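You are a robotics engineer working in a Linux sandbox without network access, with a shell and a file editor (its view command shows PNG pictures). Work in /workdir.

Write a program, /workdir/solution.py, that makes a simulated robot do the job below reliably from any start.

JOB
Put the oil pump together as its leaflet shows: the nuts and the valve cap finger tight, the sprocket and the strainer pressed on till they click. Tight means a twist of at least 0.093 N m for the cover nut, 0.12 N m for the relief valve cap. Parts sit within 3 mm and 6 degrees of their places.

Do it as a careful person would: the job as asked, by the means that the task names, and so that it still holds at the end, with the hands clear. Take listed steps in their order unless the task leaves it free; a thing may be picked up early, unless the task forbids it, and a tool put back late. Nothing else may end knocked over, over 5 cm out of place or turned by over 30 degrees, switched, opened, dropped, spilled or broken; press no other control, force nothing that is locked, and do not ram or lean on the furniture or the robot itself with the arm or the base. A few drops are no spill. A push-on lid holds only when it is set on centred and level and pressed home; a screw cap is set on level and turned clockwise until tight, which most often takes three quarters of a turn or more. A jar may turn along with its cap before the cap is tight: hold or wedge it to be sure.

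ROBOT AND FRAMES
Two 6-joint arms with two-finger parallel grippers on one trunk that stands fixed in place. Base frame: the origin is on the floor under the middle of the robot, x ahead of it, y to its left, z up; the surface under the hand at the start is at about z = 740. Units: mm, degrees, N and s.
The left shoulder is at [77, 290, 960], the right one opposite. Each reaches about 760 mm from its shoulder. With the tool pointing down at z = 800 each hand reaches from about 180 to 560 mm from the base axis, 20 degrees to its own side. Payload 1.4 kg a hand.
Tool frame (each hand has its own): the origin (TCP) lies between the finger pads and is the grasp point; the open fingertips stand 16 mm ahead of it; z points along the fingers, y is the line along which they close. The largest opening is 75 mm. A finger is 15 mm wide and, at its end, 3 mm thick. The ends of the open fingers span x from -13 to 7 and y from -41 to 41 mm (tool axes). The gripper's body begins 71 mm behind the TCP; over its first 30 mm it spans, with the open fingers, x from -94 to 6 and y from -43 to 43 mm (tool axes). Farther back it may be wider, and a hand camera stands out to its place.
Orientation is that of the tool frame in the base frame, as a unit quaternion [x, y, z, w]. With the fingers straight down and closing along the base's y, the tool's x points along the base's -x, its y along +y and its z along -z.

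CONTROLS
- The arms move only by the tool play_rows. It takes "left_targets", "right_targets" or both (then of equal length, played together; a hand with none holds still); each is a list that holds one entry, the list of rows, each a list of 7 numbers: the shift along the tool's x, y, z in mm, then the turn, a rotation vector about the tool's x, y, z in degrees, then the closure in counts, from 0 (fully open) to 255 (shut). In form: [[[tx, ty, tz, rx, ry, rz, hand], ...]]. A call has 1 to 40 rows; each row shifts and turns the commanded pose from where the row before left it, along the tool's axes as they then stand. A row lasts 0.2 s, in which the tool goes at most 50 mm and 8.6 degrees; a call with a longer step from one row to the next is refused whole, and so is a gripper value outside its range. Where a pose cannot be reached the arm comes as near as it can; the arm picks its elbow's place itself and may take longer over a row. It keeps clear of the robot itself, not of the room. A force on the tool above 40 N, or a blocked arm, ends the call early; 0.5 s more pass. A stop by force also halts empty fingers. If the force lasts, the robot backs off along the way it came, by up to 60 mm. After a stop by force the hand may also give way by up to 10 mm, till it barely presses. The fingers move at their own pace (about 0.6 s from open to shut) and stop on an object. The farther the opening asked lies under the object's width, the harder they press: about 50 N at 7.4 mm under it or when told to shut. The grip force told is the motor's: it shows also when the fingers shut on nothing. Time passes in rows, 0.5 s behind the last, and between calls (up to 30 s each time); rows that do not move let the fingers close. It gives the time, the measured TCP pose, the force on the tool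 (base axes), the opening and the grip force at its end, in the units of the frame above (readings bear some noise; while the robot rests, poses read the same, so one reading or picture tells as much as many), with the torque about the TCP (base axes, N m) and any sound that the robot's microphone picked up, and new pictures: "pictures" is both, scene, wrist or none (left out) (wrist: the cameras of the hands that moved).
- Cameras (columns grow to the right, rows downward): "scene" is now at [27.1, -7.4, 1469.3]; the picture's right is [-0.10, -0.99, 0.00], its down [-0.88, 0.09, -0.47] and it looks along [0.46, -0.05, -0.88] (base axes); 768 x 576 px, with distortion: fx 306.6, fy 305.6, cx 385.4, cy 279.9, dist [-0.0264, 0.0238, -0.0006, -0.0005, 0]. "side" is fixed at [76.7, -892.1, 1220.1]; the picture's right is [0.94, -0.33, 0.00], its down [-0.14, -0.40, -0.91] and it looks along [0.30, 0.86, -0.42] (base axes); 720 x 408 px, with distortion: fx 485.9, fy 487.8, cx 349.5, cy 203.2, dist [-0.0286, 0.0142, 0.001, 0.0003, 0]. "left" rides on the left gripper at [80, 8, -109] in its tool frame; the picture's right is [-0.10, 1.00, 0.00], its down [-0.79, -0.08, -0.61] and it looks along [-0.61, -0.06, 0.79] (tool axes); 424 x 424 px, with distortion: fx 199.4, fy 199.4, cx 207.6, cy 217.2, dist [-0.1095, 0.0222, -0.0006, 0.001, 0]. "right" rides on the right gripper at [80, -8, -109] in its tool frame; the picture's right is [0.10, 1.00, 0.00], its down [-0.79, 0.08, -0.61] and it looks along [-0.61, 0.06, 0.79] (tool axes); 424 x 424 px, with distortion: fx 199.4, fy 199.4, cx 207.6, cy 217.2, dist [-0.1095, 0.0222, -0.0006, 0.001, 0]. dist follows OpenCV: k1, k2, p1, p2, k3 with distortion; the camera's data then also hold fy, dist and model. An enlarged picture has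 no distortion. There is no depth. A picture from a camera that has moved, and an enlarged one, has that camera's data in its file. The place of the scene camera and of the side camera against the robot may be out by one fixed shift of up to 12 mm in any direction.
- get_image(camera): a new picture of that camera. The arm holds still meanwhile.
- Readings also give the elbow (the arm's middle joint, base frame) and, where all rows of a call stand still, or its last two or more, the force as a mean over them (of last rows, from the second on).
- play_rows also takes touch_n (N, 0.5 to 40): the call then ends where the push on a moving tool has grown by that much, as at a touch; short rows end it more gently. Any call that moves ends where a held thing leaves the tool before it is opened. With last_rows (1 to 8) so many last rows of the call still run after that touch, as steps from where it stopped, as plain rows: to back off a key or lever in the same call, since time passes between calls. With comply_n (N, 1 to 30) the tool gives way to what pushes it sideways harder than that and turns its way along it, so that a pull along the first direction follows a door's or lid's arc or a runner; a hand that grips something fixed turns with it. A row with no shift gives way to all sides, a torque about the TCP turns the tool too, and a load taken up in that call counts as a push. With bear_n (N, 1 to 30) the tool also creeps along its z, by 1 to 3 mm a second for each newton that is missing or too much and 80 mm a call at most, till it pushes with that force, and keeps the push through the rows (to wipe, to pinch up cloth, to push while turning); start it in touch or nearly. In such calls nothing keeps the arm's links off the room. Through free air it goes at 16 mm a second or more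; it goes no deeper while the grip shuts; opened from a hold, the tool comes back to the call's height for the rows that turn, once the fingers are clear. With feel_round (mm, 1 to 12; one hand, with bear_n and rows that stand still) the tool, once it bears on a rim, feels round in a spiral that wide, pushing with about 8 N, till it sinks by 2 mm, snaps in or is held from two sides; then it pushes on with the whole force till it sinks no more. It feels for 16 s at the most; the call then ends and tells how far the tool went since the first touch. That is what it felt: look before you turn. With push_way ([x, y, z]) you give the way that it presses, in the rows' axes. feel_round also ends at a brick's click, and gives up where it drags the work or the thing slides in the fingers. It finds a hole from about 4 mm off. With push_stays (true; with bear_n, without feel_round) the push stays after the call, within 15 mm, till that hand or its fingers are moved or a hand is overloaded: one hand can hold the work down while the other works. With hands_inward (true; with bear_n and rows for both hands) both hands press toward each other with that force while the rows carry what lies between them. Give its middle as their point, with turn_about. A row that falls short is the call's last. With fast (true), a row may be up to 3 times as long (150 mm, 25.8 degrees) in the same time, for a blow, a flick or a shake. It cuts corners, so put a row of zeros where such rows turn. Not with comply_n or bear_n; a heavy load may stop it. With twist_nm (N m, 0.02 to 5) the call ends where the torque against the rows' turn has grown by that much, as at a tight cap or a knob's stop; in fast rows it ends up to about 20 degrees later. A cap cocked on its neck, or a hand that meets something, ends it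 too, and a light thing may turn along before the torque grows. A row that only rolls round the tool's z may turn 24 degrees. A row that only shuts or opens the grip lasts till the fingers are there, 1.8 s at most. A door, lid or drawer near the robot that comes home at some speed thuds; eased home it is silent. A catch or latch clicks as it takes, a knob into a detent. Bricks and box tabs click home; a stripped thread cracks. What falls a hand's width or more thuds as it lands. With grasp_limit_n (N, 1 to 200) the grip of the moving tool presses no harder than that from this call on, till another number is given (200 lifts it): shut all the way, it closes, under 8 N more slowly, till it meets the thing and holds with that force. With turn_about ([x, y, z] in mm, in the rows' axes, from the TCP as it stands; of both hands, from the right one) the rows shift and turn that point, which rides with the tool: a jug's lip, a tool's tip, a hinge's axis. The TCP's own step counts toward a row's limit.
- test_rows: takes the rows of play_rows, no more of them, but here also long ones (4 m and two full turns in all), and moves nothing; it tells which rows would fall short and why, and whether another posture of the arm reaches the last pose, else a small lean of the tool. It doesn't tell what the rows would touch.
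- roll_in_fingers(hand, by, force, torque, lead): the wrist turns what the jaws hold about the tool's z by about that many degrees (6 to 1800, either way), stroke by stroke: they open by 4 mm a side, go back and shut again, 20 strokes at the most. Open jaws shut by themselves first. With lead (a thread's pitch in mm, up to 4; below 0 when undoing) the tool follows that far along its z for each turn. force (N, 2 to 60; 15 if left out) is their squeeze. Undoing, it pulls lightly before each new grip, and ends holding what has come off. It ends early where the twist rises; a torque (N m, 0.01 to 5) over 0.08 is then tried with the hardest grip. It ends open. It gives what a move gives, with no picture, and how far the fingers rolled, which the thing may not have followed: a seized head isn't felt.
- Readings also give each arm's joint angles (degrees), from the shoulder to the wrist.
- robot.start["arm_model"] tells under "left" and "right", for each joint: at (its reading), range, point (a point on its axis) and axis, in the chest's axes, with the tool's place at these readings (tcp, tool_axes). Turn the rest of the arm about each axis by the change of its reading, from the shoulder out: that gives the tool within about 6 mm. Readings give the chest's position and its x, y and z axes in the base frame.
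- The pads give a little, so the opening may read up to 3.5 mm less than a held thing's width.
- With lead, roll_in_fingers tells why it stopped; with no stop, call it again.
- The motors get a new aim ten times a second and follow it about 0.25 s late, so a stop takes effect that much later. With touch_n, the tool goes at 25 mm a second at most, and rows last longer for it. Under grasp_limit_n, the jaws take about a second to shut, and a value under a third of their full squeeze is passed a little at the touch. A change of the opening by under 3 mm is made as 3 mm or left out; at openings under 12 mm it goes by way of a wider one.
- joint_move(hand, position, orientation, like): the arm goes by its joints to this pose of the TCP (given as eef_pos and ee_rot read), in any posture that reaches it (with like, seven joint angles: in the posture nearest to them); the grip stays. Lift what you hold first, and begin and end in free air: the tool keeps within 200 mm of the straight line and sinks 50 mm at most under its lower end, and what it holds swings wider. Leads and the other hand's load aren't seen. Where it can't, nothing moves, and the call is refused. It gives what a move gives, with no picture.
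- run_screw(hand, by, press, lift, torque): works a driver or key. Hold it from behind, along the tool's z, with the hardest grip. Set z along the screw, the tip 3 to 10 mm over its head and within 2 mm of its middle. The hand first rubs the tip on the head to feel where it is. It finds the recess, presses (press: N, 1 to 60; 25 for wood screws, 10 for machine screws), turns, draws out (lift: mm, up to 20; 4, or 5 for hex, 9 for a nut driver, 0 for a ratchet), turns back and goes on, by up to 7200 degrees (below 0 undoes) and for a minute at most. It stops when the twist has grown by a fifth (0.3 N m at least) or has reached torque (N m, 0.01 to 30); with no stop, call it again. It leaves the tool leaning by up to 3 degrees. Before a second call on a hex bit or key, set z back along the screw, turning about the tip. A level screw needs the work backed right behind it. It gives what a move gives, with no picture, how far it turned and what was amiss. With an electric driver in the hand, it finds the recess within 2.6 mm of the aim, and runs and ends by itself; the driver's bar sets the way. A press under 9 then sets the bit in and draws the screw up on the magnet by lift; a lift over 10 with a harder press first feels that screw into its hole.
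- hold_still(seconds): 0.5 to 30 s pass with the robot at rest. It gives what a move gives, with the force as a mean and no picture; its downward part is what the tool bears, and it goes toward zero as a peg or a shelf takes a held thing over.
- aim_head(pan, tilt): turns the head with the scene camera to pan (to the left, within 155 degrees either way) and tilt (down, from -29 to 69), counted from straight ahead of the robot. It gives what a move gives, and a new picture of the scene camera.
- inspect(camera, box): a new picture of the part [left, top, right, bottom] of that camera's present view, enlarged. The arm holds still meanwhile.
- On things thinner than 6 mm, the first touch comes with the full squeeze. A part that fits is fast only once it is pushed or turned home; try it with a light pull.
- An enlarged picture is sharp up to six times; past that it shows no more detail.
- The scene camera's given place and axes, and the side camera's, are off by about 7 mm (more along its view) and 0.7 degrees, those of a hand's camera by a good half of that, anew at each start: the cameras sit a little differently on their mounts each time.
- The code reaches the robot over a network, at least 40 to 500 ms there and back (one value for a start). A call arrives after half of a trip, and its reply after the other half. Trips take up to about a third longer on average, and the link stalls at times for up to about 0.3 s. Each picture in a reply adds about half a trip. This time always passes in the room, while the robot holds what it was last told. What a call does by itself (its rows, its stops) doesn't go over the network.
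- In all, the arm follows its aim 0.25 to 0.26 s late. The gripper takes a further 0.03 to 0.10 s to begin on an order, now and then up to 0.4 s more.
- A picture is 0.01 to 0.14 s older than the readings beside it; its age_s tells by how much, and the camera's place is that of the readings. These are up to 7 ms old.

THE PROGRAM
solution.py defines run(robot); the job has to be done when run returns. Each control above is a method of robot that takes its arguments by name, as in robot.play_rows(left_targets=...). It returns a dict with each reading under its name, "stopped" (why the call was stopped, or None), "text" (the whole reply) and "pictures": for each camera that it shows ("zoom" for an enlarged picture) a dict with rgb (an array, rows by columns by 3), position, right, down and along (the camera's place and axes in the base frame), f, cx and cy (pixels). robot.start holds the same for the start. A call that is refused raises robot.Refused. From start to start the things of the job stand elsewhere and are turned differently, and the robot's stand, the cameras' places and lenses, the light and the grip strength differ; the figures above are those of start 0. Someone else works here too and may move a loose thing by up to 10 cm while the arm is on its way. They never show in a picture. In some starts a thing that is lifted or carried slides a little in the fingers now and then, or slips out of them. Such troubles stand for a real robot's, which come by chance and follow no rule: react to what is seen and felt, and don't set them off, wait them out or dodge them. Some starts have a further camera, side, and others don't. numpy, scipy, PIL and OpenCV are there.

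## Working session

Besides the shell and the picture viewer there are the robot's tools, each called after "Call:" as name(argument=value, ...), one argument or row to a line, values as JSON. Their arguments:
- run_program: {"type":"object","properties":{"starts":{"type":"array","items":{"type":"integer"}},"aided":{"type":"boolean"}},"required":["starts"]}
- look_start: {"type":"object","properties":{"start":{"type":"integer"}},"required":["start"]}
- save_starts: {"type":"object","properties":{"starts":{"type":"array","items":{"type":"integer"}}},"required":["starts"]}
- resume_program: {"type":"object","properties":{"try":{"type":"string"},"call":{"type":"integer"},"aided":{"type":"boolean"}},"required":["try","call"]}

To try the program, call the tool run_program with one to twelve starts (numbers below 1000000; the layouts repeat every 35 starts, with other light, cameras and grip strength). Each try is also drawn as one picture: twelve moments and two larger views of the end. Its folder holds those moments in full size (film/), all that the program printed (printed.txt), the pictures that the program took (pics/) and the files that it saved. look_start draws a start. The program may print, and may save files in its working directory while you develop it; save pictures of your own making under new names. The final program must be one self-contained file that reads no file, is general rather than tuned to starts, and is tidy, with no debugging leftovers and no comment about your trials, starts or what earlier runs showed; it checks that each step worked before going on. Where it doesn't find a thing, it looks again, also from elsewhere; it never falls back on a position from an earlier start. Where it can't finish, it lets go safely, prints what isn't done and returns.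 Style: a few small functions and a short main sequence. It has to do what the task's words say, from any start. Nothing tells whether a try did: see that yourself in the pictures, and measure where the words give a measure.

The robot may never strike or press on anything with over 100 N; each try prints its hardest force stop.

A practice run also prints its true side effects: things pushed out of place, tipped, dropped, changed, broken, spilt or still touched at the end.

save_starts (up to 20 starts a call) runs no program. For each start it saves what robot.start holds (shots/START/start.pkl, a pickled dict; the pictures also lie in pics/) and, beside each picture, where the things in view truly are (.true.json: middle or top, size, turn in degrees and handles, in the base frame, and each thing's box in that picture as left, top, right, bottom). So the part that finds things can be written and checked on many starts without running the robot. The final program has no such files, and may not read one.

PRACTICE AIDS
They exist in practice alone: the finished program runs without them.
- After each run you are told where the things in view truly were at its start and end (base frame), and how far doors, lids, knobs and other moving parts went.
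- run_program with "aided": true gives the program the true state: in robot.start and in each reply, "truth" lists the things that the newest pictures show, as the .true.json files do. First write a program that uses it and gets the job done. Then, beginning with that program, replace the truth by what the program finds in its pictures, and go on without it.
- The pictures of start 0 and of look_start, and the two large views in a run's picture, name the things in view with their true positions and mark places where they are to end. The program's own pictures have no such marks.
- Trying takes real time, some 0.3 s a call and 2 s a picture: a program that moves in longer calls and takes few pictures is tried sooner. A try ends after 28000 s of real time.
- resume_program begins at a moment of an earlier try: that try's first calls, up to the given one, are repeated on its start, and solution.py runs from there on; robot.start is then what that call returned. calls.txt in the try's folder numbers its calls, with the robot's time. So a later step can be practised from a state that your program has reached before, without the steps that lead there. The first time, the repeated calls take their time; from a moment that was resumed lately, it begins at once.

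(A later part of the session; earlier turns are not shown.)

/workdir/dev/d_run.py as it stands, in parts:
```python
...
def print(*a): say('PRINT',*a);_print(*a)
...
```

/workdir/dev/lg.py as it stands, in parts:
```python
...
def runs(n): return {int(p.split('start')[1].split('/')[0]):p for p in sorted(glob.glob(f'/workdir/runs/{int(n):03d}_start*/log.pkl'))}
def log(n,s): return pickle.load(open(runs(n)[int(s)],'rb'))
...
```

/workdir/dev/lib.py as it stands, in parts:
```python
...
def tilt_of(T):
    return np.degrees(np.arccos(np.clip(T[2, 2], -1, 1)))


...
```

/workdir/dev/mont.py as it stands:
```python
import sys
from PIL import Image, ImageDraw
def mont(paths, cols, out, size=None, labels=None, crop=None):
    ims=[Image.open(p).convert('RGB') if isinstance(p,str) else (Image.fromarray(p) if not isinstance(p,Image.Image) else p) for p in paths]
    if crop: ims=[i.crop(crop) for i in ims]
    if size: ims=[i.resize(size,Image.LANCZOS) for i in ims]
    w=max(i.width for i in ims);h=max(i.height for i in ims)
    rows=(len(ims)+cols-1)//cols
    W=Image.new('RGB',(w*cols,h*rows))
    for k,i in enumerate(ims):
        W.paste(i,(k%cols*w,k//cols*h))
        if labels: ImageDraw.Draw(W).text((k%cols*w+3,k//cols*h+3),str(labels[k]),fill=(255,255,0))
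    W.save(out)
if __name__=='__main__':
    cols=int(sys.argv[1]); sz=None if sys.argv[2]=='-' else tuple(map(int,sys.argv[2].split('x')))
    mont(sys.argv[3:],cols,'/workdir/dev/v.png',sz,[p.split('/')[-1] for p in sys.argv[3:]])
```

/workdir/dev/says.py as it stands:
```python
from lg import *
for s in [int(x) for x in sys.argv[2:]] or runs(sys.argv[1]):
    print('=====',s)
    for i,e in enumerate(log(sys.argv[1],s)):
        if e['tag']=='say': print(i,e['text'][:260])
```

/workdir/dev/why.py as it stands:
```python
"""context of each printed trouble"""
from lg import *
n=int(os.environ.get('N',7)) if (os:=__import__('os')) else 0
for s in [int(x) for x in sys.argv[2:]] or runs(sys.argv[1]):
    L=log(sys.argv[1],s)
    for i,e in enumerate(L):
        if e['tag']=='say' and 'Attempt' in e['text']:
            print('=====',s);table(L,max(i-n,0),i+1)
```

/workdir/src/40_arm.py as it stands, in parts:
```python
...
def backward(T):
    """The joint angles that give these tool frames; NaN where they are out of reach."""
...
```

Call:
run_program(
  starts=[68,64,61,105,106,108,109,114,118,123,131,138],
  aided=true,
)

```text
start 68: the program ran to its end; ended at 1459 s after 728 calls; force stops 0; side effects: none; picture: runs/022_start68/film.png
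truly, at the start (base frame, mm): oil pump body middle [350.0, 1.0, 776.0], turned 176.0 degrees; drive gear middle [629.0, 364.0, 782.0], turned 6.0 degrees; idler gear middle [543.0, 58.0, 753.0], turned -53.0 degrees; pump cover middle [355.0, 273.0, 755.0], turned -34.0 degrees; relief plunger middle [454.0, -372.0, 751.0], turned -47.0 degrees; relief spring middle [552.0, -99.0, 754.0], turned 63.0 degrees; cover nut middle [344.0, -141.0, 746.0], turned 30.0 degrees; cover nut middle [391.0, -100.0, 746.0], turned -99.0 degrees; cover nut middle [407.0, -208.0, 746.0], turned -139.0 degrees; drive sprocket middle [274.0, 127.0, 750.0], turned -106.0 degrees; relief valve cap middle [292.0, -261.0, 749.0], turned -48.0 degrees; pickup strainer middle [566.0, -45.0, 757.0], turned -7.0 degrees; gear board middle [487.0, 360.0, 749.0], turned -90.0 degrees; valve board middle [477.0, -220.0, 752.0], turned -90.0 degrees
truly, at the end (base frame, mm): oil pump body middle [350.0, 1.0, 776.0], turned 176.0 degrees; drive gear middle [366.0, 0.0, 798.0], turned -73.0 degrees; idler gear middle [334.0, 2.0, 779.0], turned -46.0 degrees; pump cover middle [350.0, 1.0, 807.0], turned 176.0 degrees; relief plunger middle [256.0, 7.0, 767.0], turned -145.0 degrees; relief spring middle [255.0, 7.0, 792.0], turned 65.0 degrees; cover nut middle [394.0, -32.0, 806.0], turned 27.0 degrees; cover nut middle [303.0, 4.0, 806.0], turned -84.0 degrees; cover nut middle [397.0, 28.0, 806.0], turned -84.0 degrees; drive sprocket middle [366.0, 0.0, 833.0], turned 82.0 degrees; relief valve cap middle [256.0, 7.0, 816.0], turned 73.0 degrees; pickup strainer middle [441.0, -5.0, 806.0], turned -122.0 degrees; brake pad box right front ear middle [-124.0, -517.0, 741.0], turned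 to -0.0 degrees (shut 90.0, open 0.0); gear board middle [487.0, 360.0, 749.0], turned -90.0 degrees; brake pad box inner wall middle [-76.0, -630.0, 741.0], turned to 0.0 degrees (shut 90.0, open 0.0); valve board middle [477.0, -220.0, 752.0], turned -90.0 degrees
truly, parts that move: brake pad box right front ear turns from 90 (shut) to 0 (open) degrees: -0 at the start, -0 to -0 on the way, -0 at the end; brake pad box inner wall turns from 90 (shut) to 0 (open) degrees: 0 at the start, 0 to 0 on the way, 0 at the end; brake pad box wall top turns from 90 (shut) to 0 (open) degrees: -0 at the start, -0 to -0 on the way, -0 at the end; brake pad box front wall turns from 90 (shut) to 0 (open) degrees: -0 at the start, -0 to -0 on the way, -0 at the end; brake pad box right side turns from 90 (shut) to 0 (open) degrees: 0 at the start, 0 to 0 on the way, 0 at the end
The oil pump is assembled.
MB 306 cpu 71 calls 553 looks 165

start 64: the program ran to its end; ended at 1773 s after 824 calls; force stops 1, the hardest at 40 N; side effects: none; picture: runs/022_start64/film.png
truly, at the start (base frame, mm): oil pump body middle [452.0, -24.0, 776.0], turned -85.0 degrees; drive gear middle [591.0, 295.0, 782.0], turned -141.0 degrees; idler gear middle [406.0, 334.0, 753.0], turned 1.0 degrees; pump cover middle [347.0, 208.0, 755.0], turned -106.0 degrees; relief plunger middle [550.0, -150.0, 751.0], turned 176.0 degrees; relief spring middle [343.0, -384.0, 754.0], turned 112.0 degrees; cover nut middle [339.0, -97.0, 746.0], turned -134.0 degrees; cover nut middle [293.0, 53.0, 746.0], turned 115.0 degrees; cover nut middle [380.0, -369.0, 746.0], turned -142.0 degrees; drive sprocket middle [434.0, 413.0, 750.0], turned -70.0 degrees; relief valve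 cap middle [332.0, -153.0, 749.0], turned 10.0 degrees; pickup strainer middle [350.0, -294.0, 757.0], turned 138.0 degrees; valve board middle [477.0, -320.0, 752.0], turned -90.0 degrees; gear board middle [487.0, 260.0, 749.0], turned -90.0 degrees
truly, at the end (base frame, mm): oil pump body middle [452.0, -24.0, 776.0], turned -85.0 degrees; drive gear middle [451.0, -9.0, 798.0], turned -170.0 degrees; idler gear middle [453.0, -40.0, 779.0], turned -23.0 degrees; pump cover middle [452.0, -25.0, 807.0], turned -85.0 degrees; relief plunger middle [460.0, -117.0, 767.0], turned -91.0 degrees; relief spring middle [459.0, -117.0, 792.0], turned -77.0 degrees; cover nut middle [456.0, -71.0, 806.0], turned -92.0 degrees; cover nut middle [478.0, 24.0, 806.0], turned 87.0 degrees; cover nut middle [418.0, 19.0, 806.0], turned -26.0 degrees; drive sprocket middle [451.0, -9.0, 833.0], turned -104.0 degrees; relief valve cap middle [460.0, -118.0, 816.0], turned -12.0 degrees; pickup strainer middle [444.0, 67.0, 806.0], turned 156.0 degrees; valve board middle [477.0, -320.0, 752.0], turned -90.0 degrees
Attempt 1 at the plunger: the right arm did not arrive: stopped in row 27 (right hand): the force on the tool passed its limit at 40 N (the readings are from after the stop); the commanded pose is now the measured one.
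The oil pump is assembled.
MB 332 cpu 96 calls 628 looks 174

start 61: the program ran to its end; ended at 1927 s after 833 calls; force stops 0; side effects: none; picture: runs/022_start61/film.png
truly, at the start (base frame, mm): oil pump body middle [348.0, -318.0, 776.0], turned -47.0 degrees; drive gear middle [413.0, -89.0, 782.0], turned -10.0 degrees; idler gear middle [412.0, -203.0, 753.0], turned 35.0 degrees; pump cover middle [553.0, -56.0, 755.0], turned -103.0 degrees; relief plunger middle [253.0, -425.0, 751.0], turned -92.0 degrees; relief spring middle [167.0, -776.0, 754.0], turned -128.0 degrees; cover nut middle [209.0, -475.0, 746.0], turned 49.0 degrees; cover nut middle [61.0, -729.0, 746.0], turned 86.0 degrees; drive sprocket middle [486.0, -453.0, 750.0], turned -80.0 degrees; relief valve cap middle [95.0, -484.0, 749.0], turned 128.0 degrees; pickup strainer middle [298.0, -464.0, 757.0], turned 124.0 degrees; valve board middle [182.0, -634.0, 752.0], turned -135.0 degrees; oil pump leaflet middle [538.0, -653.0, 873.0], turned -137.0 degrees; gear board middle [599.0, -231.0, 749.0], turned -135.0 degrees
truly, at the end (base frame, mm): oil pump body middle [348.0, -318.0, 776.0], turned -47.0 degrees; drive gear middle [338.0, -306.0, 798.0], turned -30.0 degrees; idler gear middle [359.0, -330.0, 779.0], turned 3.0 degrees; pump cover middle [349.0, -318.0, 807.0], turned -46.0 degrees; relief plunger middle [413.0, -387.0, 767.0], turned -108.0 degrees; relief spring middle [413.0, -387.0, 792.0], turned -75.0 degrees; cover nut middle [380.0, -352.0, 806.0], turned 25.0 degrees; cover nut middle [339.0, -264.0, 806.0], turned -63.0 degrees; cover nut middle [295.0, -305.0, 806.0], turned 48.0 degrees; drive sprocket middle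 [338.0, -306.0, 833.0], turned 125.0 degrees; relief valve cap middle [413.0, -387.0, 816.0], turned -17.0 degrees; pickup strainer middle [286.0, -251.0, 806.0], turned 173.0 degrees; valve board middle [182.0, -634.0, 752.0], turned -135.0 degrees
The oil pump is assembled.
MB 305 cpu 120 calls 597 looks 226

start 105: the program ran to its end; ended at 1640 s after 894 calls; force stops 0; side effects: none; picture: runs/022_start105/film.png
truly, at the start (base frame, mm): oil pump body middle [487.0, -41.0, 776.0], turned -34.0 degrees; drive gear middle [630.0, 237.0, 782.0], turned 123.0 degrees; idler gear middle [416.0, 391.0, 753.0], turned -116.0 degrees; pump cover middle [265.0, 141.0, 755.0], turned 175.0 degrees; relief plunger middle [500.0, -483.0, 751.0], turned -18.0 degrees; relief spring middle [326.0, -28.0, 754.0], turned 151.0 degrees; cover nut middle [305.0, -247.0, 746.0], turned 133.0 degrees; cover nut middle [379.0, -333.0, 746.0], turned 5.0 degrees; cover nut middle [420.0, -456.0, 746.0], turned 2.0 degrees; drive sprocket middle [359.0, 264.0, 750.0], turned -179.0 degrees; relief valve cap middle [314.0, -443.0, 749.0], turned 179.0 degrees; pickup strainer middle [577.0, -209.0, 757.0], turned 86.0 degrees; gear board middle [487.0, 260.0, 749.0], turned -90.0 degrees; valve board middle [477.0, -320.0, 752.0], turned -90.0 degrees
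truly, at the end (base frame, mm): oil pump body middle [487.0, -41.0, 776.0], turned -34.0 degrees; drive gear middle [474.0, -32.0, 798.0], turned 92.0 degrees; idler gear middle [500.0, -50.0, 779.0], turned 133.0 degrees; pump cover middle [487.0, -42.0, 807.0], turned -34.0 degrees; relief plunger middle [565.0, -94.0, 767.0], turned 23.0 degrees; relief spring middle [566.0, -95.0, 792.0], turned 70.0 degrees; cover nut middle [526.0, -67.0, 806.0], turned 76.0 degrees; cover nut middle [465.0, 9.0, 806.0], turned 27.0 degrees; cover nut middle [432.0, -40.0, 806.0], turned 83.0 degrees; drive sprocket middle [474.0, -32.0, 833.0], turned 118.0 degrees; relief valve cap middle [565.0, -93.0, 816.0], turned -54.0 degrees; pickup strainer middle [410.0, 10.0, 806.0], turned 169.0 degrees; valve board middle [477.0, -320.0, 752.0], turned -90.0 degrees; gear board middle [487.0, 260.0, 749.0], turned -90.0 degrees
truly, parts that move: brake pad box right front ear turns from 90 (shut) to 0 (open) degrees: -0 at the start, -0 to -0 on the way, -0 at the end; brake pad box inner wall turns from 90 (shut) to 0 (open) degrees: 0 at the start, 0 to 0 on the way, 0 at the end; brake pad box wall top turns from 90 (shut) to 0 (open) degrees: -0 at the start, -0 to -0 on the way, -0 at the end; brake pad box right side turns from 90 (shut) to 0 (open) degrees: 0 at the start, 0 to 0 on the way, 0 at the end
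Attempt 1 at the nut: the nut is not where it was.
The oil pump is assembled.
MB 306 cpu 115 calls 687 looks 185

start 106: the program ran to its end; ended at 1658 s after 808 calls; force stops 0; side effects: none; picture: runs/022_start106/film.png
truly, at the start (base frame, mm): oil pump body middle [484.0, -22.0, 776.0], turned -88.0 degrees; drive gear middle [682.0, 306.0, 782.0], turned -144.0 degrees; idler gear middle [299.0, 303.0, 753.0], turned -85.0 degrees; pump cover middle [291.0, 98.0, 755.0], turned -107.0 degrees; relief plunger middle [351.0, -145.0, 751.0], turned 111.0 degrees; relief spring middle [319.0, -96.0, 754.0], turned 36.0 degrees; cover nut middle [357.0, -33.0, 746.0], turned 51.0 degrees; cover nut middle [605.0, -490.0, 746.0], turned 54.0 degrees; cover nut middle [309.0, -45.0, 746.0], turned -83.0 degrees; drive sprocket middle [535.0, 230.0, 759.0], turned 137.0 degrees; relief valve cap middle [535.0, -360.0, 749.0], turned -29.0 degrees; pickup strainer middle [267.0, -391.0, 757.0], turned -98.0 degrees; gear board middle [439.0, 308.0, 749.0], turned -71.0 degrees; valve board middle [477.0, -320.0, 752.0], turned -90.0 degrees; oil pump leaflet middle [741.0, -58.0, 873.0], turned -93.0 degrees
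truly, at the end (base frame, mm): oil pump body middle [484.0, -22.0, 776.0], turned -88.0 degrees; drive gear middle [484.0, -6.0, 798.0], turned 173.0 degrees; idler gear middle [485.0, -38.0, 779.0], turned -57.0 degrees; pump cover middle [485.0, -22.0, 807.0], turned -88.0 degrees; relief plunger middle [487.0, -116.0, 767.0], turned 76.0 degrees; relief spring middle [487.0, -115.0, 792.0], turned -14.0 degrees; cover nut middle [486.0, -69.0, 806.0], turned 83.0 degrees; cover nut middle [453.0, 23.0, 806.0], turned 151.0 degrees; cover nut middle [513.0, 25.0, 806.0], turned -36.0 degrees; drive sprocket middle [484.0, -6.0, 833.0], turned 85.0 degrees; relief valve cap middle [487.0, -116.0, 816.0], turned 62.0 degrees; pickup strainer middle [482.0, 70.0, 806.0], turned -117.0 degrees; gear board middle [439.0, 308.0, 749.0], turned -71.0 degrees; valve board middle [477.0, -320.0, 752.0], turned -90.0 degrees
truly, parts that move: brake pad box right front ear turns from 90 (shut) to 0 (open) degrees: -0 at the start, -0 to -0 on the way, -0 at the end; brake pad box inner wall turns from 90 (shut) to 0 (open) degrees: 0 at the start, 0 to 0 on the way, 0 at the end
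Attempt 1 at the nut: the nut is not where it was.
The oil pump is assembled.
MB 329 cpu 82 calls 613 looks 173

start 108: the program ran to its end; ended at 1734 s after 931 calls; force stops 0; side effects: none; picture: runs/022_start108/film.png
truly, at the start (base frame, mm): oil pump body middle [288.0, 322.0, 776.0], turned -78.0 degrees; drive gear middle [301.0, -21.0, 782.0], turned -26.0 degrees; idler gear middle [417.0, 57.0, 753.0], turned -99.0 degrees; pump cover middle [254.0, 98.0, 755.0], turned -72.0 degrees; relief plunger middle [319.0, -389.0, 751.0], turned 2.0 degrees; relief spring middle [333.0, -357.0, 754.0], turned -179.0 degrees; cover nut middle [458.0, 61.0, 746.0], turned -131.0 degrees; cover nut middle [315.0, -462.0, 746.0], turned 24.0 degrees; cover nut middle [215.0, -193.0, 746.0], turned 167.0 degrees; drive sprocket middle [528.0, 348.0, 750.0], turned -57.0 degrees; relief valve cap middle [257.0, -107.0, 749.0], turned 175.0 degrees; pickup strainer middle [302.0, -269.0, 757.0], turned 162.0 degrees; valve board middle [427.0, -270.0, 752.0], turned -90.0 degrees; gear board middle [437.0, 310.0, 749.0], turned -90.0 degrees
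truly, at the end (base frame, mm): oil pump body middle [288.0, 322.0, 776.0], turned -78.0 degrees; drive gear middle [285.0, 338.0, 798.0], turned 18.0 degrees; idler gear middle [291.0, 307.0, 779.0], turned 165.0 degrees; pump cover middle [288.0, 323.0, 807.0], turned -78.0 degrees; relief plunger middle [308.0, 231.0, 767.0], turned 157.0 degrees; relief spring middle [308.0, 229.0, 792.0], turned -34.0 degrees; cover nut middle [298.0, 277.0, 806.0], turned -32.0 degrees; cover nut middle [249.0, 361.0, 806.0], turned 78.0 degrees; cover nut middle [308.0, 374.0, 806.0], turned -119.0 degrees; drive sprocket middle [285.0, 338.0, 833.0], turned 122.0 degrees; relief valve cap middle [309.0, 231.0, 816.0], turned -139.0 degrees; pickup strainer middle [268.0, 412.0, 806.0], turned -166.0 degrees; valve board middle [427.0, -270.0, 752.0], turned -90.0 degrees; gear board middle [437.0, 310.0, 749.0], turned -90.0 degrees
truly, parts that move: brake pad box inner wall turns from 90 (shut) to 0 (open) degrees: 0 at the start, 0 to 0 on the way, 0 at the end
The oil pump is assembled.
MB 316 cpu 88 calls 716 looks 205

start 109: the program ran to its end; ended at 1791 s after 1070 calls; force stops 0; side effects: none; picture: runs/022_start109/film.png
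truly, at the start (base frame, mm): oil pump body middle [525.0, -72.0, 776.0], turned 3.0 degrees; drive gear middle [380.0, 396.0, 782.0], turned 127.0 degrees; idler gear middle [530.0, 111.0, 753.0], turned 87.0 degrees; pump cover middle [381.0, 166.0, 755.0], turned 10.0 degrees; relief plunger middle [401.0, 82.0, 751.0], turned -10.0 degrees; relief spring middle [416.0, -216.0, 754.0], turned 135.0 degrees; cover nut middle [291.0, 18.0, 746.0], turned -96.0 degrees; cover nut middle [465.0, -305.0, 746.0], turned 138.0 degrees; cover nut middle [277.0, -57.0, 746.0], turned 62.0 degrees; drive sprocket middle [627.0, 159.0, 750.0], turned -56.0 degrees; relief valve cap middle [425.0, -346.0, 749.0], turned 95.0 degrees; pickup strainer middle [356.0, -219.0, 757.0], turned -37.0 degrees; valve board middle [527.0, -270.0, 752.0], turned -90.0 degrees; gear board middle [537.0, 310.0, 749.0], turned -90.0 degrees
truly, at the end (base frame, mm): oil pump body middle [525.0, -72.0, 776.0], turned 3.0 degrees; drive gear middle [509.0, -73.0, 798.0], turned 8.0 degrees; idler gear middle [541.0, -71.0, 779.0], turned 65.0 degrees; pump cover middle [526.0, -72.0, 807.0], turned 3.0 degrees; relief plunger middle [619.0, -68.0, 767.0], turned -93.0 degrees; relief spring middle [619.0, -67.0, 792.0], turned 100.0 degrees; cover nut middle [480.0, -104.0, 806.0], turned -109.0 degrees; cover nut middle [572.0, -70.0, 806.0], turned 133.0 degrees; cover nut middle [477.0, -44.0, 806.0], turned 25.0 degrees; drive sprocket middle [509.0, -73.0, 833.0], turned -82.0 degrees; relief valve cap middle [619.0, -67.0, 816.0], turned 122.0 degrees; pickup strainer middle [433.0, -76.0, 806.0], turned -132.0 degrees; brake pad box right front ear middle [-74.0, -567.0,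 741.0], turned to -0.0 degrees (shut 90.0, open 0.0); brake pad box inner wall middle [-26.0, -680.0, 741.0], turned to 0.0 degrees (shut 90.0, open 0.0)
truly, parts that move: brake pad box right front ear turns from 90 (shut) to 0 (open) degrees: -0 at the start, -0 to -0 on the way, -0 at the end; brake pad box inner wall turns from 90 (shut) to 0 (open) degrees: 0 at the start, 0 to 0 on the way, 0 at the end; brake pad box wall top turns from 90 (shut) to 0 (open) degrees: -0 at the start, -0 to -0 on the way, -0 at the end; brake pad box front wall turns from 90 (shut) to 0 (open) degrees: -0 at the start, -0 to -0 on the way, -0 at the end; brake pad box right side turns from 90 (shut) to 0 (open) degrees: 0 at the start, 0 to 0 on the way, 0 at the end
Attempt 1 at the cover: the cover is not seen in the hand.
The oil pump is assembled.
MB 325 cpu 90 calls 833 looks 215

start 114: the program ran to its end; ended at 1573 s after 800 calls; force stops 0; side effects: none; picture: runs/022_start114/film.png
truly, at the start (base frame, mm): oil pump body middle [384.0, -52.0, 776.0], turned 174.0 degrees; drive gear middle [371.0, 319.0, 790.0], turned -81.0 degrees; idler gear middle [507.0, 299.0, 753.0], turned 106.0 degrees; pump cover middle [235.0, 158.0, 755.0], turned 93.0 degrees; relief plunger middle [417.0, -164.0, 751.0], turned 86.0 degrees; relief spring middle [230.0, -293.0, 754.0], turned -15.0 degrees; cover nut middle [432.0, -453.0, 746.0], turned -92.0 degrees; cover nut middle [351.0, -279.0, 746.0], turned 50.0 degrees; cover nut middle [309.0, -470.0, 746.0], turned 64.0 degrees; drive sprocket middle [531.0, 75.0, 750.0], turned 12.0 degrees; relief valve cap middle [557.0, -273.0, 753.0], turned -100.0 degrees; pickup strainer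 middle [237.0, -467.0, 757.0], turned -132.0 degrees; valve board middle [498.0, -306.0, 752.0], turned -97.0 degrees; gear board middle [382.0, 249.0, 749.0], turned -81.0 degrees; oil pump leaflet middle [711.0, -178.0, 873.0], turned -94.0 degrees
truly, at the end (base frame, mm): oil pump body middle [384.0, -52.0, 776.0], turned 174.0 degrees; drive gear middle [400.0, -54.0, 798.0], turned -156.0 degrees; idler gear middle [368.0, -51.0, 779.0], turned 30.0 degrees; pump cover middle [384.0, -53.0, 807.0], turned 174.0 degrees; relief plunger middle [290.0, -43.0, 767.0], turned 111.0 degrees; relief spring middle [289.0, -42.0, 792.0], turned -103.0 degrees; cover nut middle [426.0, -87.0, 806.0], turned -34.0 degrees; cover nut middle [337.0, -47.0, 806.0], turned 136.0 degrees; cover nut middle [433.0, -28.0, 806.0], turned -157.0 degrees; drive sprocket middle [400.0, -54.0, 833.0], turned -16.0 degrees; relief valve cap middle [290.0, -42.0, 816.0], turned -170.0 degrees; pickup strainer middle [475.0, -62.0, 806.0], turned 150.0 degrees; gear board middle [382.0, 249.0, 749.0], turned -81.0 degrees; valve board middle [498.0, -306.0, 752.0], turned -97.0 degrees
The oil pump is assembled.
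MB 317 cpu 84 calls 616 looks 174

start 118: the program ran to its end; ended at 1409 s after 729 calls; force stops 0; side effects: none; picture: runs/022_start118/film.png
truly, at the start (base frame, mm): oil pump body middle [340.0, 59.0, 776.0], turned 44.0 degrees; drive gear middle [563.0, 297.0, 782.0], turned -161.0 degrees; idler gear middle [380.0, 231.0, 753.0], turned 4.0 degrees; pump cover middle [330.0, 397.0, 755.0], turned 41.0 degrees; relief plunger middle [275.0, -320.0, 751.0], turned 95.0 degrees; relief spring middle [575.0, 118.0, 754.0], turned 1.0 degrees; cover nut middle [528.0, -46.0, 746.0], turned 23.0 degrees; cover nut middle [564.0, -123.0, 746.0], turned 64.0 degrees; cover nut middle [370.0, -149.0, 746.0], turned 126.0 degrees; drive sprocket middle [457.0, 250.0, 761.0], turned 83.0 degrees; relief valve cap middle [579.0, 81.0, 749.0], turned -72.0 degrees; pickup strainer middle [440.0, -339.0, 757.0], turned -148.0 degrees; valve board middle [464.0, -214.0, 752.0], turned -75.0 degrees; gear board middle [466.0, 376.0, 749.0], turned -89.0 degrees
truly, at the end (base frame, mm): oil pump body middle [340.0, 59.0, 776.0], turned 44.0 degrees; drive gear middle [328.0, 48.0, 798.0], turned -5.0 degrees; idler gear middle [351.0, 70.0, 779.0], turned -21.0 degrees; pump cover middle [340.0, 58.0, 807.0], turned 44.0 degrees; relief plunger middle [408.0, 124.0, 767.0], turned -122.0 degrees; relief spring middle [407.0, 124.0, 792.0], turned 19.0 degrees; cover nut middle [286.0, 49.0, 806.0], turned 44.0 degrees; cover nut middle [327.0, 6.0, 806.0], turned 103.0 degrees; cover nut middle [374.0, 91.0, 806.0], turned -134.0 degrees; drive sprocket middle [328.0, 48.0, 833.0], turned 46.0 degrees; relief valve cap middle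 [408.0, 124.0, 816.0], turned -46.0 degrees; pickup strainer middle [273.0, -4.0, 806.0], turned -58.0 degrees; gear board middle [466.0, 376.0, 749.0], turned -89.0 degrees; brake pad box right front ear middle [-124.0, -517.0, 741.0], turned to -0.0 degrees (shut 90.0, open 0.0); valve board middle [464.0, -214.0, 752.0], turned -75.0 degrees; brake pad box inner wall middle [-76.0, -630.0, 741.0], turned to 0.0 degrees (shut 90.0, open 0.0)
truly, parts that move: brake pad box right front ear turns from 90 (shut) to 0 (open) degrees: -0 at the start, -0 to -0 on the way, -0 at the end; brake pad box inner wall turns from 90 (shut) to 0 (open) degrees: 0 at the start, 0 to 0 on the way, 0 at the end; brake pad box wall top turns from 90 (shut) to 0 (open) degrees: -0 at the start, -0 to -0 on the way, -0 at the end; brake pad box front wall turns from 90 (shut) to 0 (open) degrees: -0 at the start, -0 to -0 on the way, -0 at the end
The oil pump is assembled.
MB 302 cpu 79 calls 554 looks 165

start 123: the program ran to its end; ended at 1785 s after 1058 calls; force stops 0; side effects: none; picture: runs/022_start123/film.png
truly, at the start (base frame, mm): oil pump body middle [546.0, 57.0, 776.0], turned -72.0 degrees; drive gear middle [470.0, 342.0, 782.0], turned -71.0 degrees; idler gear middle [305.0, 147.0, 753.0], turned -13.0 degrees; pump cover middle [336.0, 405.0, 755.0], turned 117.0 degrees; relief plunger middle [435.0, -110.0, 751.0], turned 7.0 degrees; relief spring middle [330.0, -319.0, 754.0], turned -50.0 degrees; cover nut middle [627.0, -113.0, 746.0], turned -102.0 degrees; cover nut middle [334.0, -77.0, 746.0], turned -47.0 degrees; cover nut middle [293.0, -128.0, 746.0], turned -120.0 degrees; drive sprocket middle [538.0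, 251.0, 764.0], turned -130.0 degrees; relief valve cap middle [483.0, -358.0, 749.0], turned 99.0 degrees; pickup strainer middle [602.0, -372.0, 757.0], turned -36.0 degrees; gear board middle [580.0, 342.0, 749.0], turned -85.0 degrees; valve board middle [551.0, -233.0, 752.0], turned -93.0 degrees
truly, at the end (base frame, mm): oil pump body middle [546.0, 57.0, 776.0], turned -72.0 degrees; drive gear middle [541.0, 72.0, 798.0], turned -99.0 degrees; idler gear middle [552.0, 42.0, 779.0], turned 24.0 degrees; pump cover middle [546.0, 57.0, 807.0], turned -71.0 degrees; relief plunger middle [576.0, -32.0, 767.0], turned 63.0 degrees; relief spring middle [575.0, -33.0, 792.0], turned 55.0 degrees; cover nut middle [561.0, 13.0, 806.0], turned -43.0 degrees; cover nut middle [560.0, 110.0, 806.0], turned 28.0 degrees; cover nut middle [503.0, 91.0, 806.0], turned -32.0 degrees; drive sprocket middle [541.0, 72.0, 833.0], turned 78.0 degrees; relief valve cap middle [576.0, -32.0, 816.0], turned 130.0 degrees; pickup strainer middle [517.0, 145.0, 806.0], turned 137.0 degrees; brake pad box right front ear middle [-73.0, -517.0, 741.0], turned to -0.0 degrees (shut 90.0, open 0.0); brake pad box inner wall middle [-26.0, -630.0, 741.0], turned to 0.0 degrees (shut 90.0, open 0.0); brake pad box wall top middle [-51.0, -630.0, 741.0], turned to -0.0 degrees (shut 90.0, open 0.0); brake pad box front wall middle [-76.0, -630.0, 741.0], turned to -0.0 degrees (shut 90.0, open 0.0)
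truly, parts that move: brake pad box inner wall turns from 90 (shut) to 0 (open) degrees: 0 at the start, 0 to 0 on the way, 0 at the end; brake pad box right front ear turns from 90 (shut) to 0 (open) degrees: -0 at the start, -0 to -0 on the way, -0 at the end; brake pad box front wall turns from 90 (shut) to 0 (open) degrees: -0 at the start, -0 to -0 on the way, -0 at the end; brake pad box wall top turns from 90 (shut) to 0 (open) degrees: -0 at the start, -0 to -0 on the way, -0 at the end
The oil pump is assembled.
MB 319 cpu 85 calls 835 looks 213

start 131: the program ran to its end; ended at 1782 s after 863 calls; force stops 0; side effects: none; picture: runs/022_start131/film.png
truly, at the start (base frame, mm): oil pump body middle [348.0, -318.0, 776.0], turned -47.0 degrees; drive gear middle [413.0, -89.0, 782.0], turned -10.0 degrees; idler gear middle [412.0, -203.0, 753.0], turned 35.0 degrees; pump cover middle [553.0, -56.0, 755.0], turned -103.0 degrees; relief plunger middle [252.0, -425.0, 751.0], turned -92.0 degrees; relief spring middle [167.0, -776.0, 754.0], turned -128.0 degrees; cover nut middle [209.0, -475.0, 746.0], turned 49.0 degrees; cover nut middle [184.0, -394.0, 746.0], turned -150.0 degrees; cover nut middle [61.0, -729.0, 746.0], turned 86.0 degrees; drive sprocket middle [486.0, -453.0, 750.0], turned -80.0 degrees; relief valve cap middle [95.0, -484.0, 749.0], turned 128.0 degrees; pickup strainer middle [298.0, -464.0, 757.0], turned 124.0 degrees; valve board middle [182.0, -634.0, 752.0], turned -135.0 degrees; oil pump leaflet middle [537.0, -653.0, 873.0], turned -137.0 degrees; gear board middle [599.0, -231.0, 749.0], turned -135.0 degrees
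truly, at the end (base frame, mm): oil pump body middle [348.0, -318.0, 776.0], turned -47.0 degrees; drive gear middle [337.0, -307.0, 798.0], turned -37.0 degrees; idler gear middle [359.0, -330.0, 779.0], turned 11.0 degrees; pump cover middle [349.0, -318.0, 807.0], turned -47.0 degrees; relief plunger middle [412.0, -387.0, 767.0], turned 72.0 degrees; relief spring middle [412.0, -386.0, 792.0], turned 117.0 degrees; cover nut middle [380.0, -352.0, 806.0], turned 25.0 degrees; cover nut middle [339.0, -264.0, 806.0], turned -65.0 degrees; cover nut middle [295.0, -305.0, 806.0], turned 174.0 degrees; drive sprocket middle [337.0, -307.0, 833.0], turned 124.0 degrees; relief valve cap middle [412.0, -387.0, 816.0], turned -17.0 degrees; pickup strainer middle [286.0, -251.0, 806.0], turned -61.0 degrees; valve board middle [182.0, -634.0, 752.0], turned -135.0 degrees
The oil pump is assembled.
MB 306 cpu 124 calls 624 looks 229

start 138: the program ran to its end; ended at 1475 s after 739 calls; force stops 0; side effects: none; picture: runs/022_start138/film.png
truly, at the start (base frame, mm): oil pump body middle [350.0, 1.0, 776.0], turned 176.0 degrees; drive gear middle [629.0, 364.0, 782.0], turned 6.0 degrees; idler gear middle [543.0, 58.0, 753.0], turned -53.0 degrees; pump cover middle [355.0, 273.0, 755.0], turned -34.0 degrees; relief plunger middle [454.0, -372.0, 751.0], turned -47.0 degrees; relief spring middle [552.0, -99.0, 754.0], turned 63.0 degrees; cover nut middle [344.0, -141.0, 746.0], turned 30.0 degrees; cover nut middle [391.0, -100.0, 746.0], turned -99.0 degrees; cover nut middle [407.0, -208.0, 746.0], turned -139.0 degrees; drive sprocket middle [274.0, 127.0, 750.0], turned -106.0 degrees; relief valve cap middle [292.0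, -261.0, 749.0], turned -48.0 degrees; pickup strainer middle [566.0, -45.0, 757.0], turned -7.0 degrees; gear board middle [487.0, 360.0, 749.0], turned -90.0 degrees; valve board middle [477.0, -220.0, 752.0], turned -90.0 degrees
truly, at the end (base frame, mm): oil pump body middle [350.0, 1.0, 776.0], turned 176.0 degrees; drive gear middle [365.0, 0.0, 798.0], turned -73.0 degrees; idler gear middle [333.0, 2.0, 779.0], turned -48.0 degrees; pump cover middle [350.0, 1.0, 807.0], turned 176.0 degrees; relief plunger middle [256.0, 7.0, 767.0], turned 16.0 degrees; relief spring middle [256.0, 7.0, 792.0], turned 52.0 degrees; cover nut middle [394.0, -32.0, 806.0], turned 30.0 degrees; cover nut middle [303.0, 4.0, 806.0], turned -82.0 degrees; cover nut middle [397.0, 28.0, 806.0], turned -83.0 degrees; drive sprocket middle [365.0, 0.0, 833.0], turned 61.0 degrees; relief valve cap middle [256.0, 7.0, 816.0], turned 112.0 degrees; pickup strainer middle [441.0, -5.0, 806.0], turned -121.0 degrees; brake pad box right front ear middle [-124.0, -517.0, 741.0], turned to -0.0 degrees (shut 90.0, open 0.0); gear board middle [487.0, 360.0, 749.0], turned -90.0 degrees; brake pad box inner wall middle [-76.0, -630.0, 741.0], turned to 0.0 degrees (shut 90.0, open 0.0)
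truly, parts that move: brake pad box right front ear turns from 90 (shut) to 0 (open) degrees: -0 at the start, -0 to -0 on the way, -0 at the end; brake pad box inner wall turns from 90 (shut) to 0 (open) degrees: 0 at the start, 0 to 0 on the way, 0 at the end; brake pad box wall top turns from 90 (shut) to 0 (open) degrees: -0 at the start, -0 to -0 on the way, -0 at the end; brake pad box front wall turns from 90 (shut) to 0 (open) degrees: -0 at the start, -0 to -0 on the way, -0 at the end
The oil pump is assembled.
MB 312 cpu 70 calls 562 looks 167
```

```bash
cd /workdir/dev; export OPENBLAS_NUM_THREADS=1; N=12 python3 why.py 22 64 | cut -c1-260; N=6 python3 why.py 22 105 106 109 | cut -c1-240
```

```text
===== 64
679 r approach/slide/slide [ 598.5 -141.3  776.2] err [45.1  3.8  7.6] F [-6.5  1.5  0.2] Mz 0.01 w 25.9  
680 r approach/slide/slide [ 569.7 -143.   751.9] err [16.7  2.2 -6.6] F [ 5.5  0.4 -2. ] Mz -0.02 w 25.7  
681 r approach/slide/slide [ 544.6 -145.1  750.7] err [-8.1  0.1  0.1] F [-0.5  0.1  1.3] Mz 0.03 w 25.9  
682 r close_in/slide/slide [ 544.6 -145.1  750.7] err [-5.2  0.1  0. ] F [-1.2  0.4  1.2] Mz -0.04 w 25.9  
683 r close_in/slide/slide [ 546.3 -145.   750.9] err [-3.5  0.2  0.3] F [-0.8  0.   0.2] Mz 0.0 w 25.7  
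684 r close_in/slide/slide [ 550.  -144.3  750.6] err [-0.4  0.9 -0.1] F [-4.9  1.5 -0.6] Mz -0.04 w 25.9  
685 r close_in/slide/slide [ 552.3 -144.5  750.2] err [ 0.6  0.5 -0.4] F [2.2 0.9 0.1] Mz -0.04 w 25.9  
686 r take/clasp/open_to [ 546.3 -145.   750.4] F [0.5 1.  1.2] Mz 0.01 w 14.6  
687 r rise/slide/slide [ 532.9 -145.9  753.2] err [-13.3  -0.9 -27.1] F [ 0.4  0.9 -2.6] Mz -0.04 w 14.6  
688 r rise/slide/slide [ 544.3 -145.   783.3] err [-2.  -0.1  2.9] F [ 1.   1.4 -1.8] Mz -0.01 w 14.6  
689 LOOK regard [('relief plunger', 0.44, '[-1.1  4.1 -0.6 -2.7  0.2 -0.2]'), ('relief plunger', 0.3, '[-3.7  7.  -0.7 -5.7 -1.5  0.9]')]
690 r hover/move/travel [272.4 -70.7 751.7] F [0.2 0.6 0. ] Mz -0.02 w 14.6 stopped in row 27 (right hand): the force on the tool passed its limit at 40 N (the readin {'stops so far': '1, the hardest at 40 N'}
691 PRINT Attempt 1 at the plunger: the right arm did not arrive: stopped in row 27 (right hand): the force on the tool passed its limit at 40 N (the readings are from after the stop); the commanded pose is now the measured one.
===== 105
179   recognised nut -0.14 [ 331.3 -232.3  749. ] tilt 98 low 740.1
180 r overlook/move/travel [ 296.6 -232.4  801.3] F [0.5 0.4 0.8] Mz 0.0 w 75.0  
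181 LOOK examine [('cover nut', -0.11, '[-0.  0. -0. -0. -0.  0.]')]
182   recognised nut -0.11 [ 304.1 -235.5  740.1] tilt 0 low 740.3
183   moved by [0. 0. 0.] False
185 PRINT Attempt 1 at the nut: the nut is not where it was.
===== 106
181   moved by [-1.5 -1.6  0.3] True
183 plan nut right final=True grip 4.5 tilt 0>0 cost 1.3 lean 8>8 q [42. 42. 97. 31.  2. 20.] [ 30.  55.  57.  59.  -5. -31.] 0.0s
184 r fetch/take/open_to [347.9 -17.7 821.7] F [-0.4 -0.5  0. ] Mz -0.03 w 22.6  
185 r hover/move/travel [366.4 -33.5 783.3] F [-0.6  0.6  0.7] Mz 0.0 w 22.6  
186 LOOK spot [('cover nut', 0.1, '[12.2 -5.6 -0.2  0.  -0.  19.6]')]
187 PRINT Attempt 1 at the nut: the nut is not where it was.
===== 109
144 r approach/slide/slide [375.2 180.9 773.7] err [-0.2  0.1 -0.8] F [ 0.1  0.6 -0.2] Mz -0.02 w 37.8  
145 r approach/slide/slide [374.3 181.1 766.9] err [-1.1  0.3  0.3] F [0.7 0.4 0. ] Mz -0.02 w 37.8  
146 r take/clasp/open_to [374.6 180.5 766.1] F [-0.2 -0.2  0.7] Mz 0.02 w 27.2  
147 r rise/slide/slide [373.1 177.8 779.2] err [ -1.5  -2.6 -16.9] F [ 0.6  1.7 -1.1] Mz 0.0 w 0.0 stopped in row 6 (right hand): the held thing left the tool; the commanded pose is now the 
148 r rise/slide/slide [374.4 179.7 791.6] err [-0.2 -0.8 -4.4] F [-0.2 -2.8 -0.5] Mz 0.03 w 0.0  
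149 LOOK regard [('pump cover', 0.08, '[ 8.6  4.6 -0.6  1.1 -2.4 -0.9]'), ('pump cover', 0.08, '[ 14.4  -0.4  14.1  15.8 -14.5  -3. ]')]
150 PRINT Attempt 1 at the cover: the cover is not seen in the hand.
```

```bash
cd /workdir/dev; export OPENBLAS_NUM_THREADS=1; python3 lg.py t 22 64 668 712 | cut -c1-230; python3 - <<'E'
from lg import *
L=log(22,64)
for i in range(676,694):
    e=L[i]
    if e['tag']=='move': print(i,e['q'],round(180-tilt_of(e['pose'])), backward(e['aim']) if 'aim' in e else '')
E
grep -n "" /workdir/runs/022_start64/calls.txt | sed -n '1,3p' | cut -c1-200
```

```text
668 >> plunger t 1221.7
669 r overlook/move/travel [ 554.9 -162.9  841.9] F [-0.3  0.6  0. ] Mz 0.0 w 25.0  
670 r examine/overlook/open_to [ 554.2 -163.1  838.8] F [ 1.6  0.3 -0.3] Mz 0.0 w 75.1  
671 LOOK examine [('relief plunger', np.float64(1.54), '[ 0. -0.  0.  0.  0. -0.]'), ('valve board', 0.0, '[ 0. -0.  0. -0.  0. -0.]')]
672   recognised plunger 1.54 [ 553.5 -145.3  759.1] tilt 180 low 737.1
673   moved by [ 2.5 -0.6 -2.7] True
675 plan plunger right final=False grip 12.5 tilt 180>90 cost 57.3 lean 52>38 q [  4.  68.  57.  56. -53. -93.] [ 61.  63.  79.  70.  14. -16.] 0.4s
676 r fetch/take/open_to [ 555.1 -163.1  841.6] F [0.  0.5 0.1] Mz 0.03 w 25.9  
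677 r hover/move/travel [ 557.8 -146.7  782.7] F [-1.6  0.2  0.3] Mz -0.03 w 25.9  
678 LOOK spot [('relief plunger', 0.33, '[-1.3 -0.4  6.9  2.4  0.6  7.2]')]
679 r approach/slide/slide [ 598.5 -141.3  776.2] err [45.1  3.8  7.6] F [-6.5  1.5  0.2] Mz 0.01 w 25.9  
680 r approach/slide/slide [ 569.7 -143.   751.9] err [16.7  2.2 -6.6] F [ 5.5  0.4 -2. ] Mz -0.02 w 25.7  
681 r approach/slide/slide [ 544.6 -145.1  750.7] err [-8.1  0.1  0.1] F [-0.5  0.1  1.3] Mz 0.03 w 25.9  
682 r close_in/slide/slide [ 544.6 -145.1  750.7] err [-5.2  0.1  0. ] F [-1.2  0.4  1.2] Mz -0.04 w 25.9  
683 r close_in/slide/slide [ 546.3 -145.   750.9] err [-3.5  0.2  0.3] F [-0.8  0.   0.2] Mz 0.0 w 25.7  
684 r close_in/slide/slide [ 550.  -144.3  750.6] err [-0.4  0.9 -0.1] F [-4.9  1.5 -0.6] Mz -0.04 w 25.9  
685 r close_in/slide/slide [ 552.3 -144.5  750.2] err [ 0.6  0.5 -0.4] F [2.2 0.9 0.1] Mz -0.04 w 25.9  
686 r take/clasp/open_to [ 546.3 -145.   750.4] F [0.5 1.  1.2] Mz 0.01 w 14.6  
687 r rise/slide/slide [ 532.9 -145.9  753.2] err [-13.3  -0.9 -27.1] F [ 0.4  0.9 -2.6] Mz -0.04 w 14.6  
688 r rise/slide/slide [ 544.3 -145.   783.3] err [-2.  -0.1  2.9] F [ 1.   1.4 -1.8] Mz -0.01 w 14.6  
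689 LOOK regard [('relief plunger', 0.44, '[-1.1  4.1 -0.6 -2.7  0.2 -0.2]'), ('relief plunger', 0.3, '[-3.7  7.  -0.7 -5.7 -1.5  0.9]')]
690 r hover/move/travel [272.4 -70.7 751.7] F [0.2 0.6 0. ] Mz -0.02 w 14.6 stopped in row 27 (right hand): the force on the tool passed its limit at 40 N (the readin {'stops so far': '1, the hardest at 40 N'}
691 PRINT Attempt 1 at the plunger: the right arm did not arrive: stopped in row 27 (right hand): the force on the tool passed its limit at 40 N (the readings are from after the stop); the commanded pose is now the measured one.
692 r fill/clear_hands/ease [272.2 -70.5 751.7] F [ 0.1 -0.3 -0.5] Mz -0.02 w 14.6  {'stops so far': '1, the hardest at 40 N'}
693 r rise/slide/slide [272.6 -70.3 758.4] err [ 0.3  0.1 -3.3] F [ 0.7  0.3 -1.1] Mz 0.03 w 14.6  {'stops so far': '1, the hardest at 40 N'}
694 r hover/move/travel [ 577.2 -143.8  787.6] F [-4.1  0.9 -0.9] Mz -0.03 w 14.6  {'stops so far': '1, the hardest at 40 N'}
695 r approach/slide/slide [ 547.5 -143.5  780.4] err [-3.7  0.3 -5.6] F [ 0.1  1.1 -1.2] Mz 0.03 w 14.6  {'stops so far': '1, the hardest at 40 N'}
696 r approach/slide/slide [ 550.6 -143.3  782.2] err [-0.7  0.5  1.2] F [-3.8  0.5 -1.1] Mz 0.01 w 14.6  {'stops so far': '1, the hardest at 40 N'}
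697 r approach/slide/slide [ 550.9 -143.7  771.1] err [-0.7  0.   5.2] F [-1.6  0.5 -0.2] Mz 0.0 w 14.6  {'stops so far': '1, the hardest at 40 N'}
698 r approach/slide/slide [ 548.6 -144.1  755.8] err [-3.  -0.4 -2.1] F [-4.   0.8  0.6] Mz -0.04 w 14.6  {'stops so far': '1, the hardest at 40 N'}
699 r feed/slide/slide [ 550.9 -143.2  752.6] err [-0.7  0.5  2.9] F [-2.3  1.5 -0.4] Mz 0.02 w 14.6  {'stops so far': '1, the hardest at 40 N'}
700 r feed/slide/slide [ 546.2 -144.1  753. ] err [-5.4 -0.4  6.4] F [ 6.3 -1.2  2.3] Mz 0.13 w 14.6  {'stops so far': '1, the hardest at 40 N'}
701 r feed/slide/slide [ 551.4 -143.8  751.8] err [-0.2 -0.1  4.8] F [ 6.2 -0.4  3.7] Mz 0.05 w 14.6  {'stops so far': '1, the hardest at 40 N'}
702 r ds/set_down/release/ease [ 551.1 -143.6  752.6] F [-6.5 -0.4  0.8] Mz -0.01 w 14.6  {'stops so far': '1, the hardest at 40 N'}
703 r set_down/release/open_to [ 551.9 -143.4  752.8] F [1.4 0.1 0.2] Mz -0.01 w 25.6  {'stops so far': '1, the hardest at 40 N'}
704 r set_down/slide/slide [ 563.7 -142.8  776.2] err [11.9  0.6 -6.6] F [-1.   0.4 -0.6] Mz -0.02 w 25.6  {'stops so far': '1, the hardest at 40 N'}
705 r fill/clear_hands/open_to [ 566.3 -143.2  778.4] F [-2.6  0.4  0. ] Mz 0.01 w 35.6  {'stops so far': '1, the hardest at 40 N'}
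706 r rise/slide/slide [ 590.6 -141.   807. ] err [24.3  2.2 -1.4] F [-5.7  2.4 -1.3] Mz 0.01 w 35.6  {'stops so far': '1, the hardest at 40 N'}
707 r survey/park/travel [ 171.8 -372.2 1013.1] F [ 0.8 -0.3  0.6] Mz 0.03 w 35.6  {'stops so far': '1, the hardest at 40 N'}
708 l prepare/survey/survey [  56.   471.5 1017.7] F [ 0.1 -0.6 -0.3] Mz 0.01 w 24.8  {'stops so far': '1, the hardest at 40 N'}
709 r prepare/survey/survey [  96.3 -415.1 1012.3] F [ 0.1 -0.1  0.3] Mz 0.02 w 35.6  {'stops so far': '1, the hardest at 40 N'}
711 l survey/park/travel [ 157.6  420.2 1019.2] F [0.6 0.5 0.9] Mz -0.05 w 24.8  {'stops so far': '1, the hardest at 40 N'}
676 [  2.1  54.   62.   58.9 -23.8  90.4] 23 [  2.   53.6  63.8  57.5 -24.1  91.3]
677 [  4.   66.2  52.4  62.7 -52.  -93.4] 51 [  4.   64.8  55.9  60.1 -52.6 -92.6]
679 [   4.    81.6   23.4   75.5  -52.7 -104.7] 52 [   4.    79.8   30.7   82.4  -53.2 -104.3]
680 [   3.7   82.3   28.6   77.2  -54.  -104.9] 54 [   3.9   83.    31.7   90.9  -53.1 -104.5]
681 [   4.2   79.9   33.7   79.5  -52.2 -103.7] 53 [   4.2   84.4   30.5   95.3  -51.8 -103.8]
682 [   4.2   79.9   33.7   79.5  -52.2 -103.7] 53 [   4.1   87.9   23.3   99.   -52.  -105.1]
683 [   4.1   79.8   33.8   79.   -52.3 -103.5] 53 [   3.9    nan    nan    nan  -52.2 -106.4]
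684 [   4.2   80.3   32.9   78.9  -52.4 -104.2] 53 [   3.8    nan    nan    nan  -52.3 -107.7]
685 [   4.1   80.6   32.3   78.8  -52.5 -104.7] 53 [   3.7    nan    nan    nan  -52.4 -108.5]
686 [   4.1   80.2   33.4   79.5  -52.6 -104.5] 54 [   3.7    nan    nan    nan  -52.4 -108.5]
687 [   4.1   78.6   36.5   80.9  -52.5 -104.6] 54 [   3.6    nan    nan    nan  -52.4 -108.5]
688 [   4.2   74.9   36.2   81.3  -51.9 -104.2] 53 [   3.6    nan    nan    nan  -52.5 -108.5]
690 [ 61.2  61.9  78.8  68.2  18.1 -12.1] 37 [ 60.4  55.5  84.2  70.6  13.8 -17.7]
692 [ 61.2  61.9  78.8  68.2  18.1 -12.1] 37 
693 [ 61.2  60.8  79.2  68.7  18.2 -12.1] 37 [ 61.2  60.5  79.1  69.4  18.1 -12.1]
1:1 3.4 s play_rows
2:2 6.5 s play_rows
3:3 9.0 s play_rows
```

```bash
cd /workdir/dev; export OPENBLAS_NUM_THREADS=1; python3 - <<'E'
from lg import *
import collections
C=collections.Counter()
for n in range(15,23):
    for s in runs(n):
        L=log(n,s)
        for i,e in enumerate(L):
            if e['tag']=='say' and e['text'].startswith('  recognised'):
                t=e['text'];name=t.split('recognised ')[1].split('[')[0].rsplit(' ',2);sc=float(name[1]);tilt=int(t.split('tilt ')[1].split()[0])
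                if sc>0.7:
                    C[name[0],round(tilt/15)*15]+=1
                    if tilt>150: print(n,s,i,t)
print(sorted(C.items()))
E
python3 says.py 22 64 | sed -n '/>> plunger/,/>> spring/p' | cut -c1-200
```

```text
19 101 658   recognised plunger 1.62 [ 358.2 -340.8  758.6] tilt 180 low 736.6
19 77 681   recognised plunger 1.49 [ 439.1 -436.   758.4] tilt 180 low 736.4
19 97 481   recognised nut 0.77 [ 436.9 -301.8  784.9] tilt 180 low 772.1
19 97 484   recognised nut 0.82 [ 432.1 -308.6  782.8] tilt 180 low 770.0
19 97 543   recognised nut 0.81 [ 432.8 -301.2  780. ] tilt 180 low 767.2
19 97 547   recognised nut 0.86 [ 428.5 -306.4  782.7] tilt 180 low 769.9
20 101 601   recognised plunger 1.49 [ 357.7 -341.2  758.3] tilt 180 low 736.3
20 53 1069   recognised plunger 1.41 [ 438.7 -104.6  758. ] tilt 180 low 736.0
20 58 602   recognised plunger 1.33 [ 277.6 -329.4  759. ] tilt 180 low 737.0
22 109 848   recognised plunger 1.49 [411.9 101.  759.1] tilt 180 low 737.1
22 64 672   recognised plunger 1.54 [ 553.5 -145.3  759.1] tilt 180 low 737.1
[(('cover', 0), 48), (('drive gear', 0), 52), (('drive gear', 90), 10), (('idler gear', 0), 78), (('idler gear', 90), 9), (('nut', 0), 178), (('nut', 90), 3), (('nut', 105), 1), (('nut', 180), 4), (('plunger', 0), 35), (('plunger', 90), 10), (('plunger', 180), 7), (('spring', 0), 45), (('spring', 90), 5), (('sprocket', 0), 30), (('sprocket', 15), 4), (('sprocket', 30), 7), (('strainer', 0), 2), (('strainer', 75), 49), (('valve cap', 0), 54), (('valve cap', 45), 18), (('valve cap', 60), 5), (('valve cap', 90), 1), (('valve cap', 105), 13)]
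668 >> plunger t 1221.7
672   recognised plunger 1.54 [ 553.5 -145.3  759.1] tilt 180 low 737.1
673   moved by [ 2.5 -0.6 -2.7] True
675 plan plunger right final=False grip 12.5 tilt 180>90 cost 57.3 lean 52>38 q [  4.  68.  57.  56. -53. -93.] [ 61.  63.  79.  70.  14. -16.] 0.4s
691 PRINT Attempt 1 at the plunger: the right arm did not arrive: stopped in row 27 (right hand): the force on the tool passed its limit at 40 N (the readings are from after the stop); the commanded p
714 survey 11 parts ['strainer 75']
715 >> plunger t 1321.3
719   recognised plunger 1.48 [ 547.  -139.9  738.3] tilt 0 low 738.3
720   moved by [ 1.3  0.7 -1.5] True
722 plan plunger right final=True grip 12.5 tilt 0>0 cost 1.4 lean 8>8 q [16. 63. 57. 56.  7. 85.] [25. 42. 80. 47. -1.  3.] 0.0s
743   fed [-1.   0.1 -0.7] over 0: at [92.9  0.1 61.1] tilt 0.3 yaw 172 F [-2.5, -1.7, 0.6] Mz -0.01 w 14.2 lag 1.3  
750 >> spring t 1386.8
```

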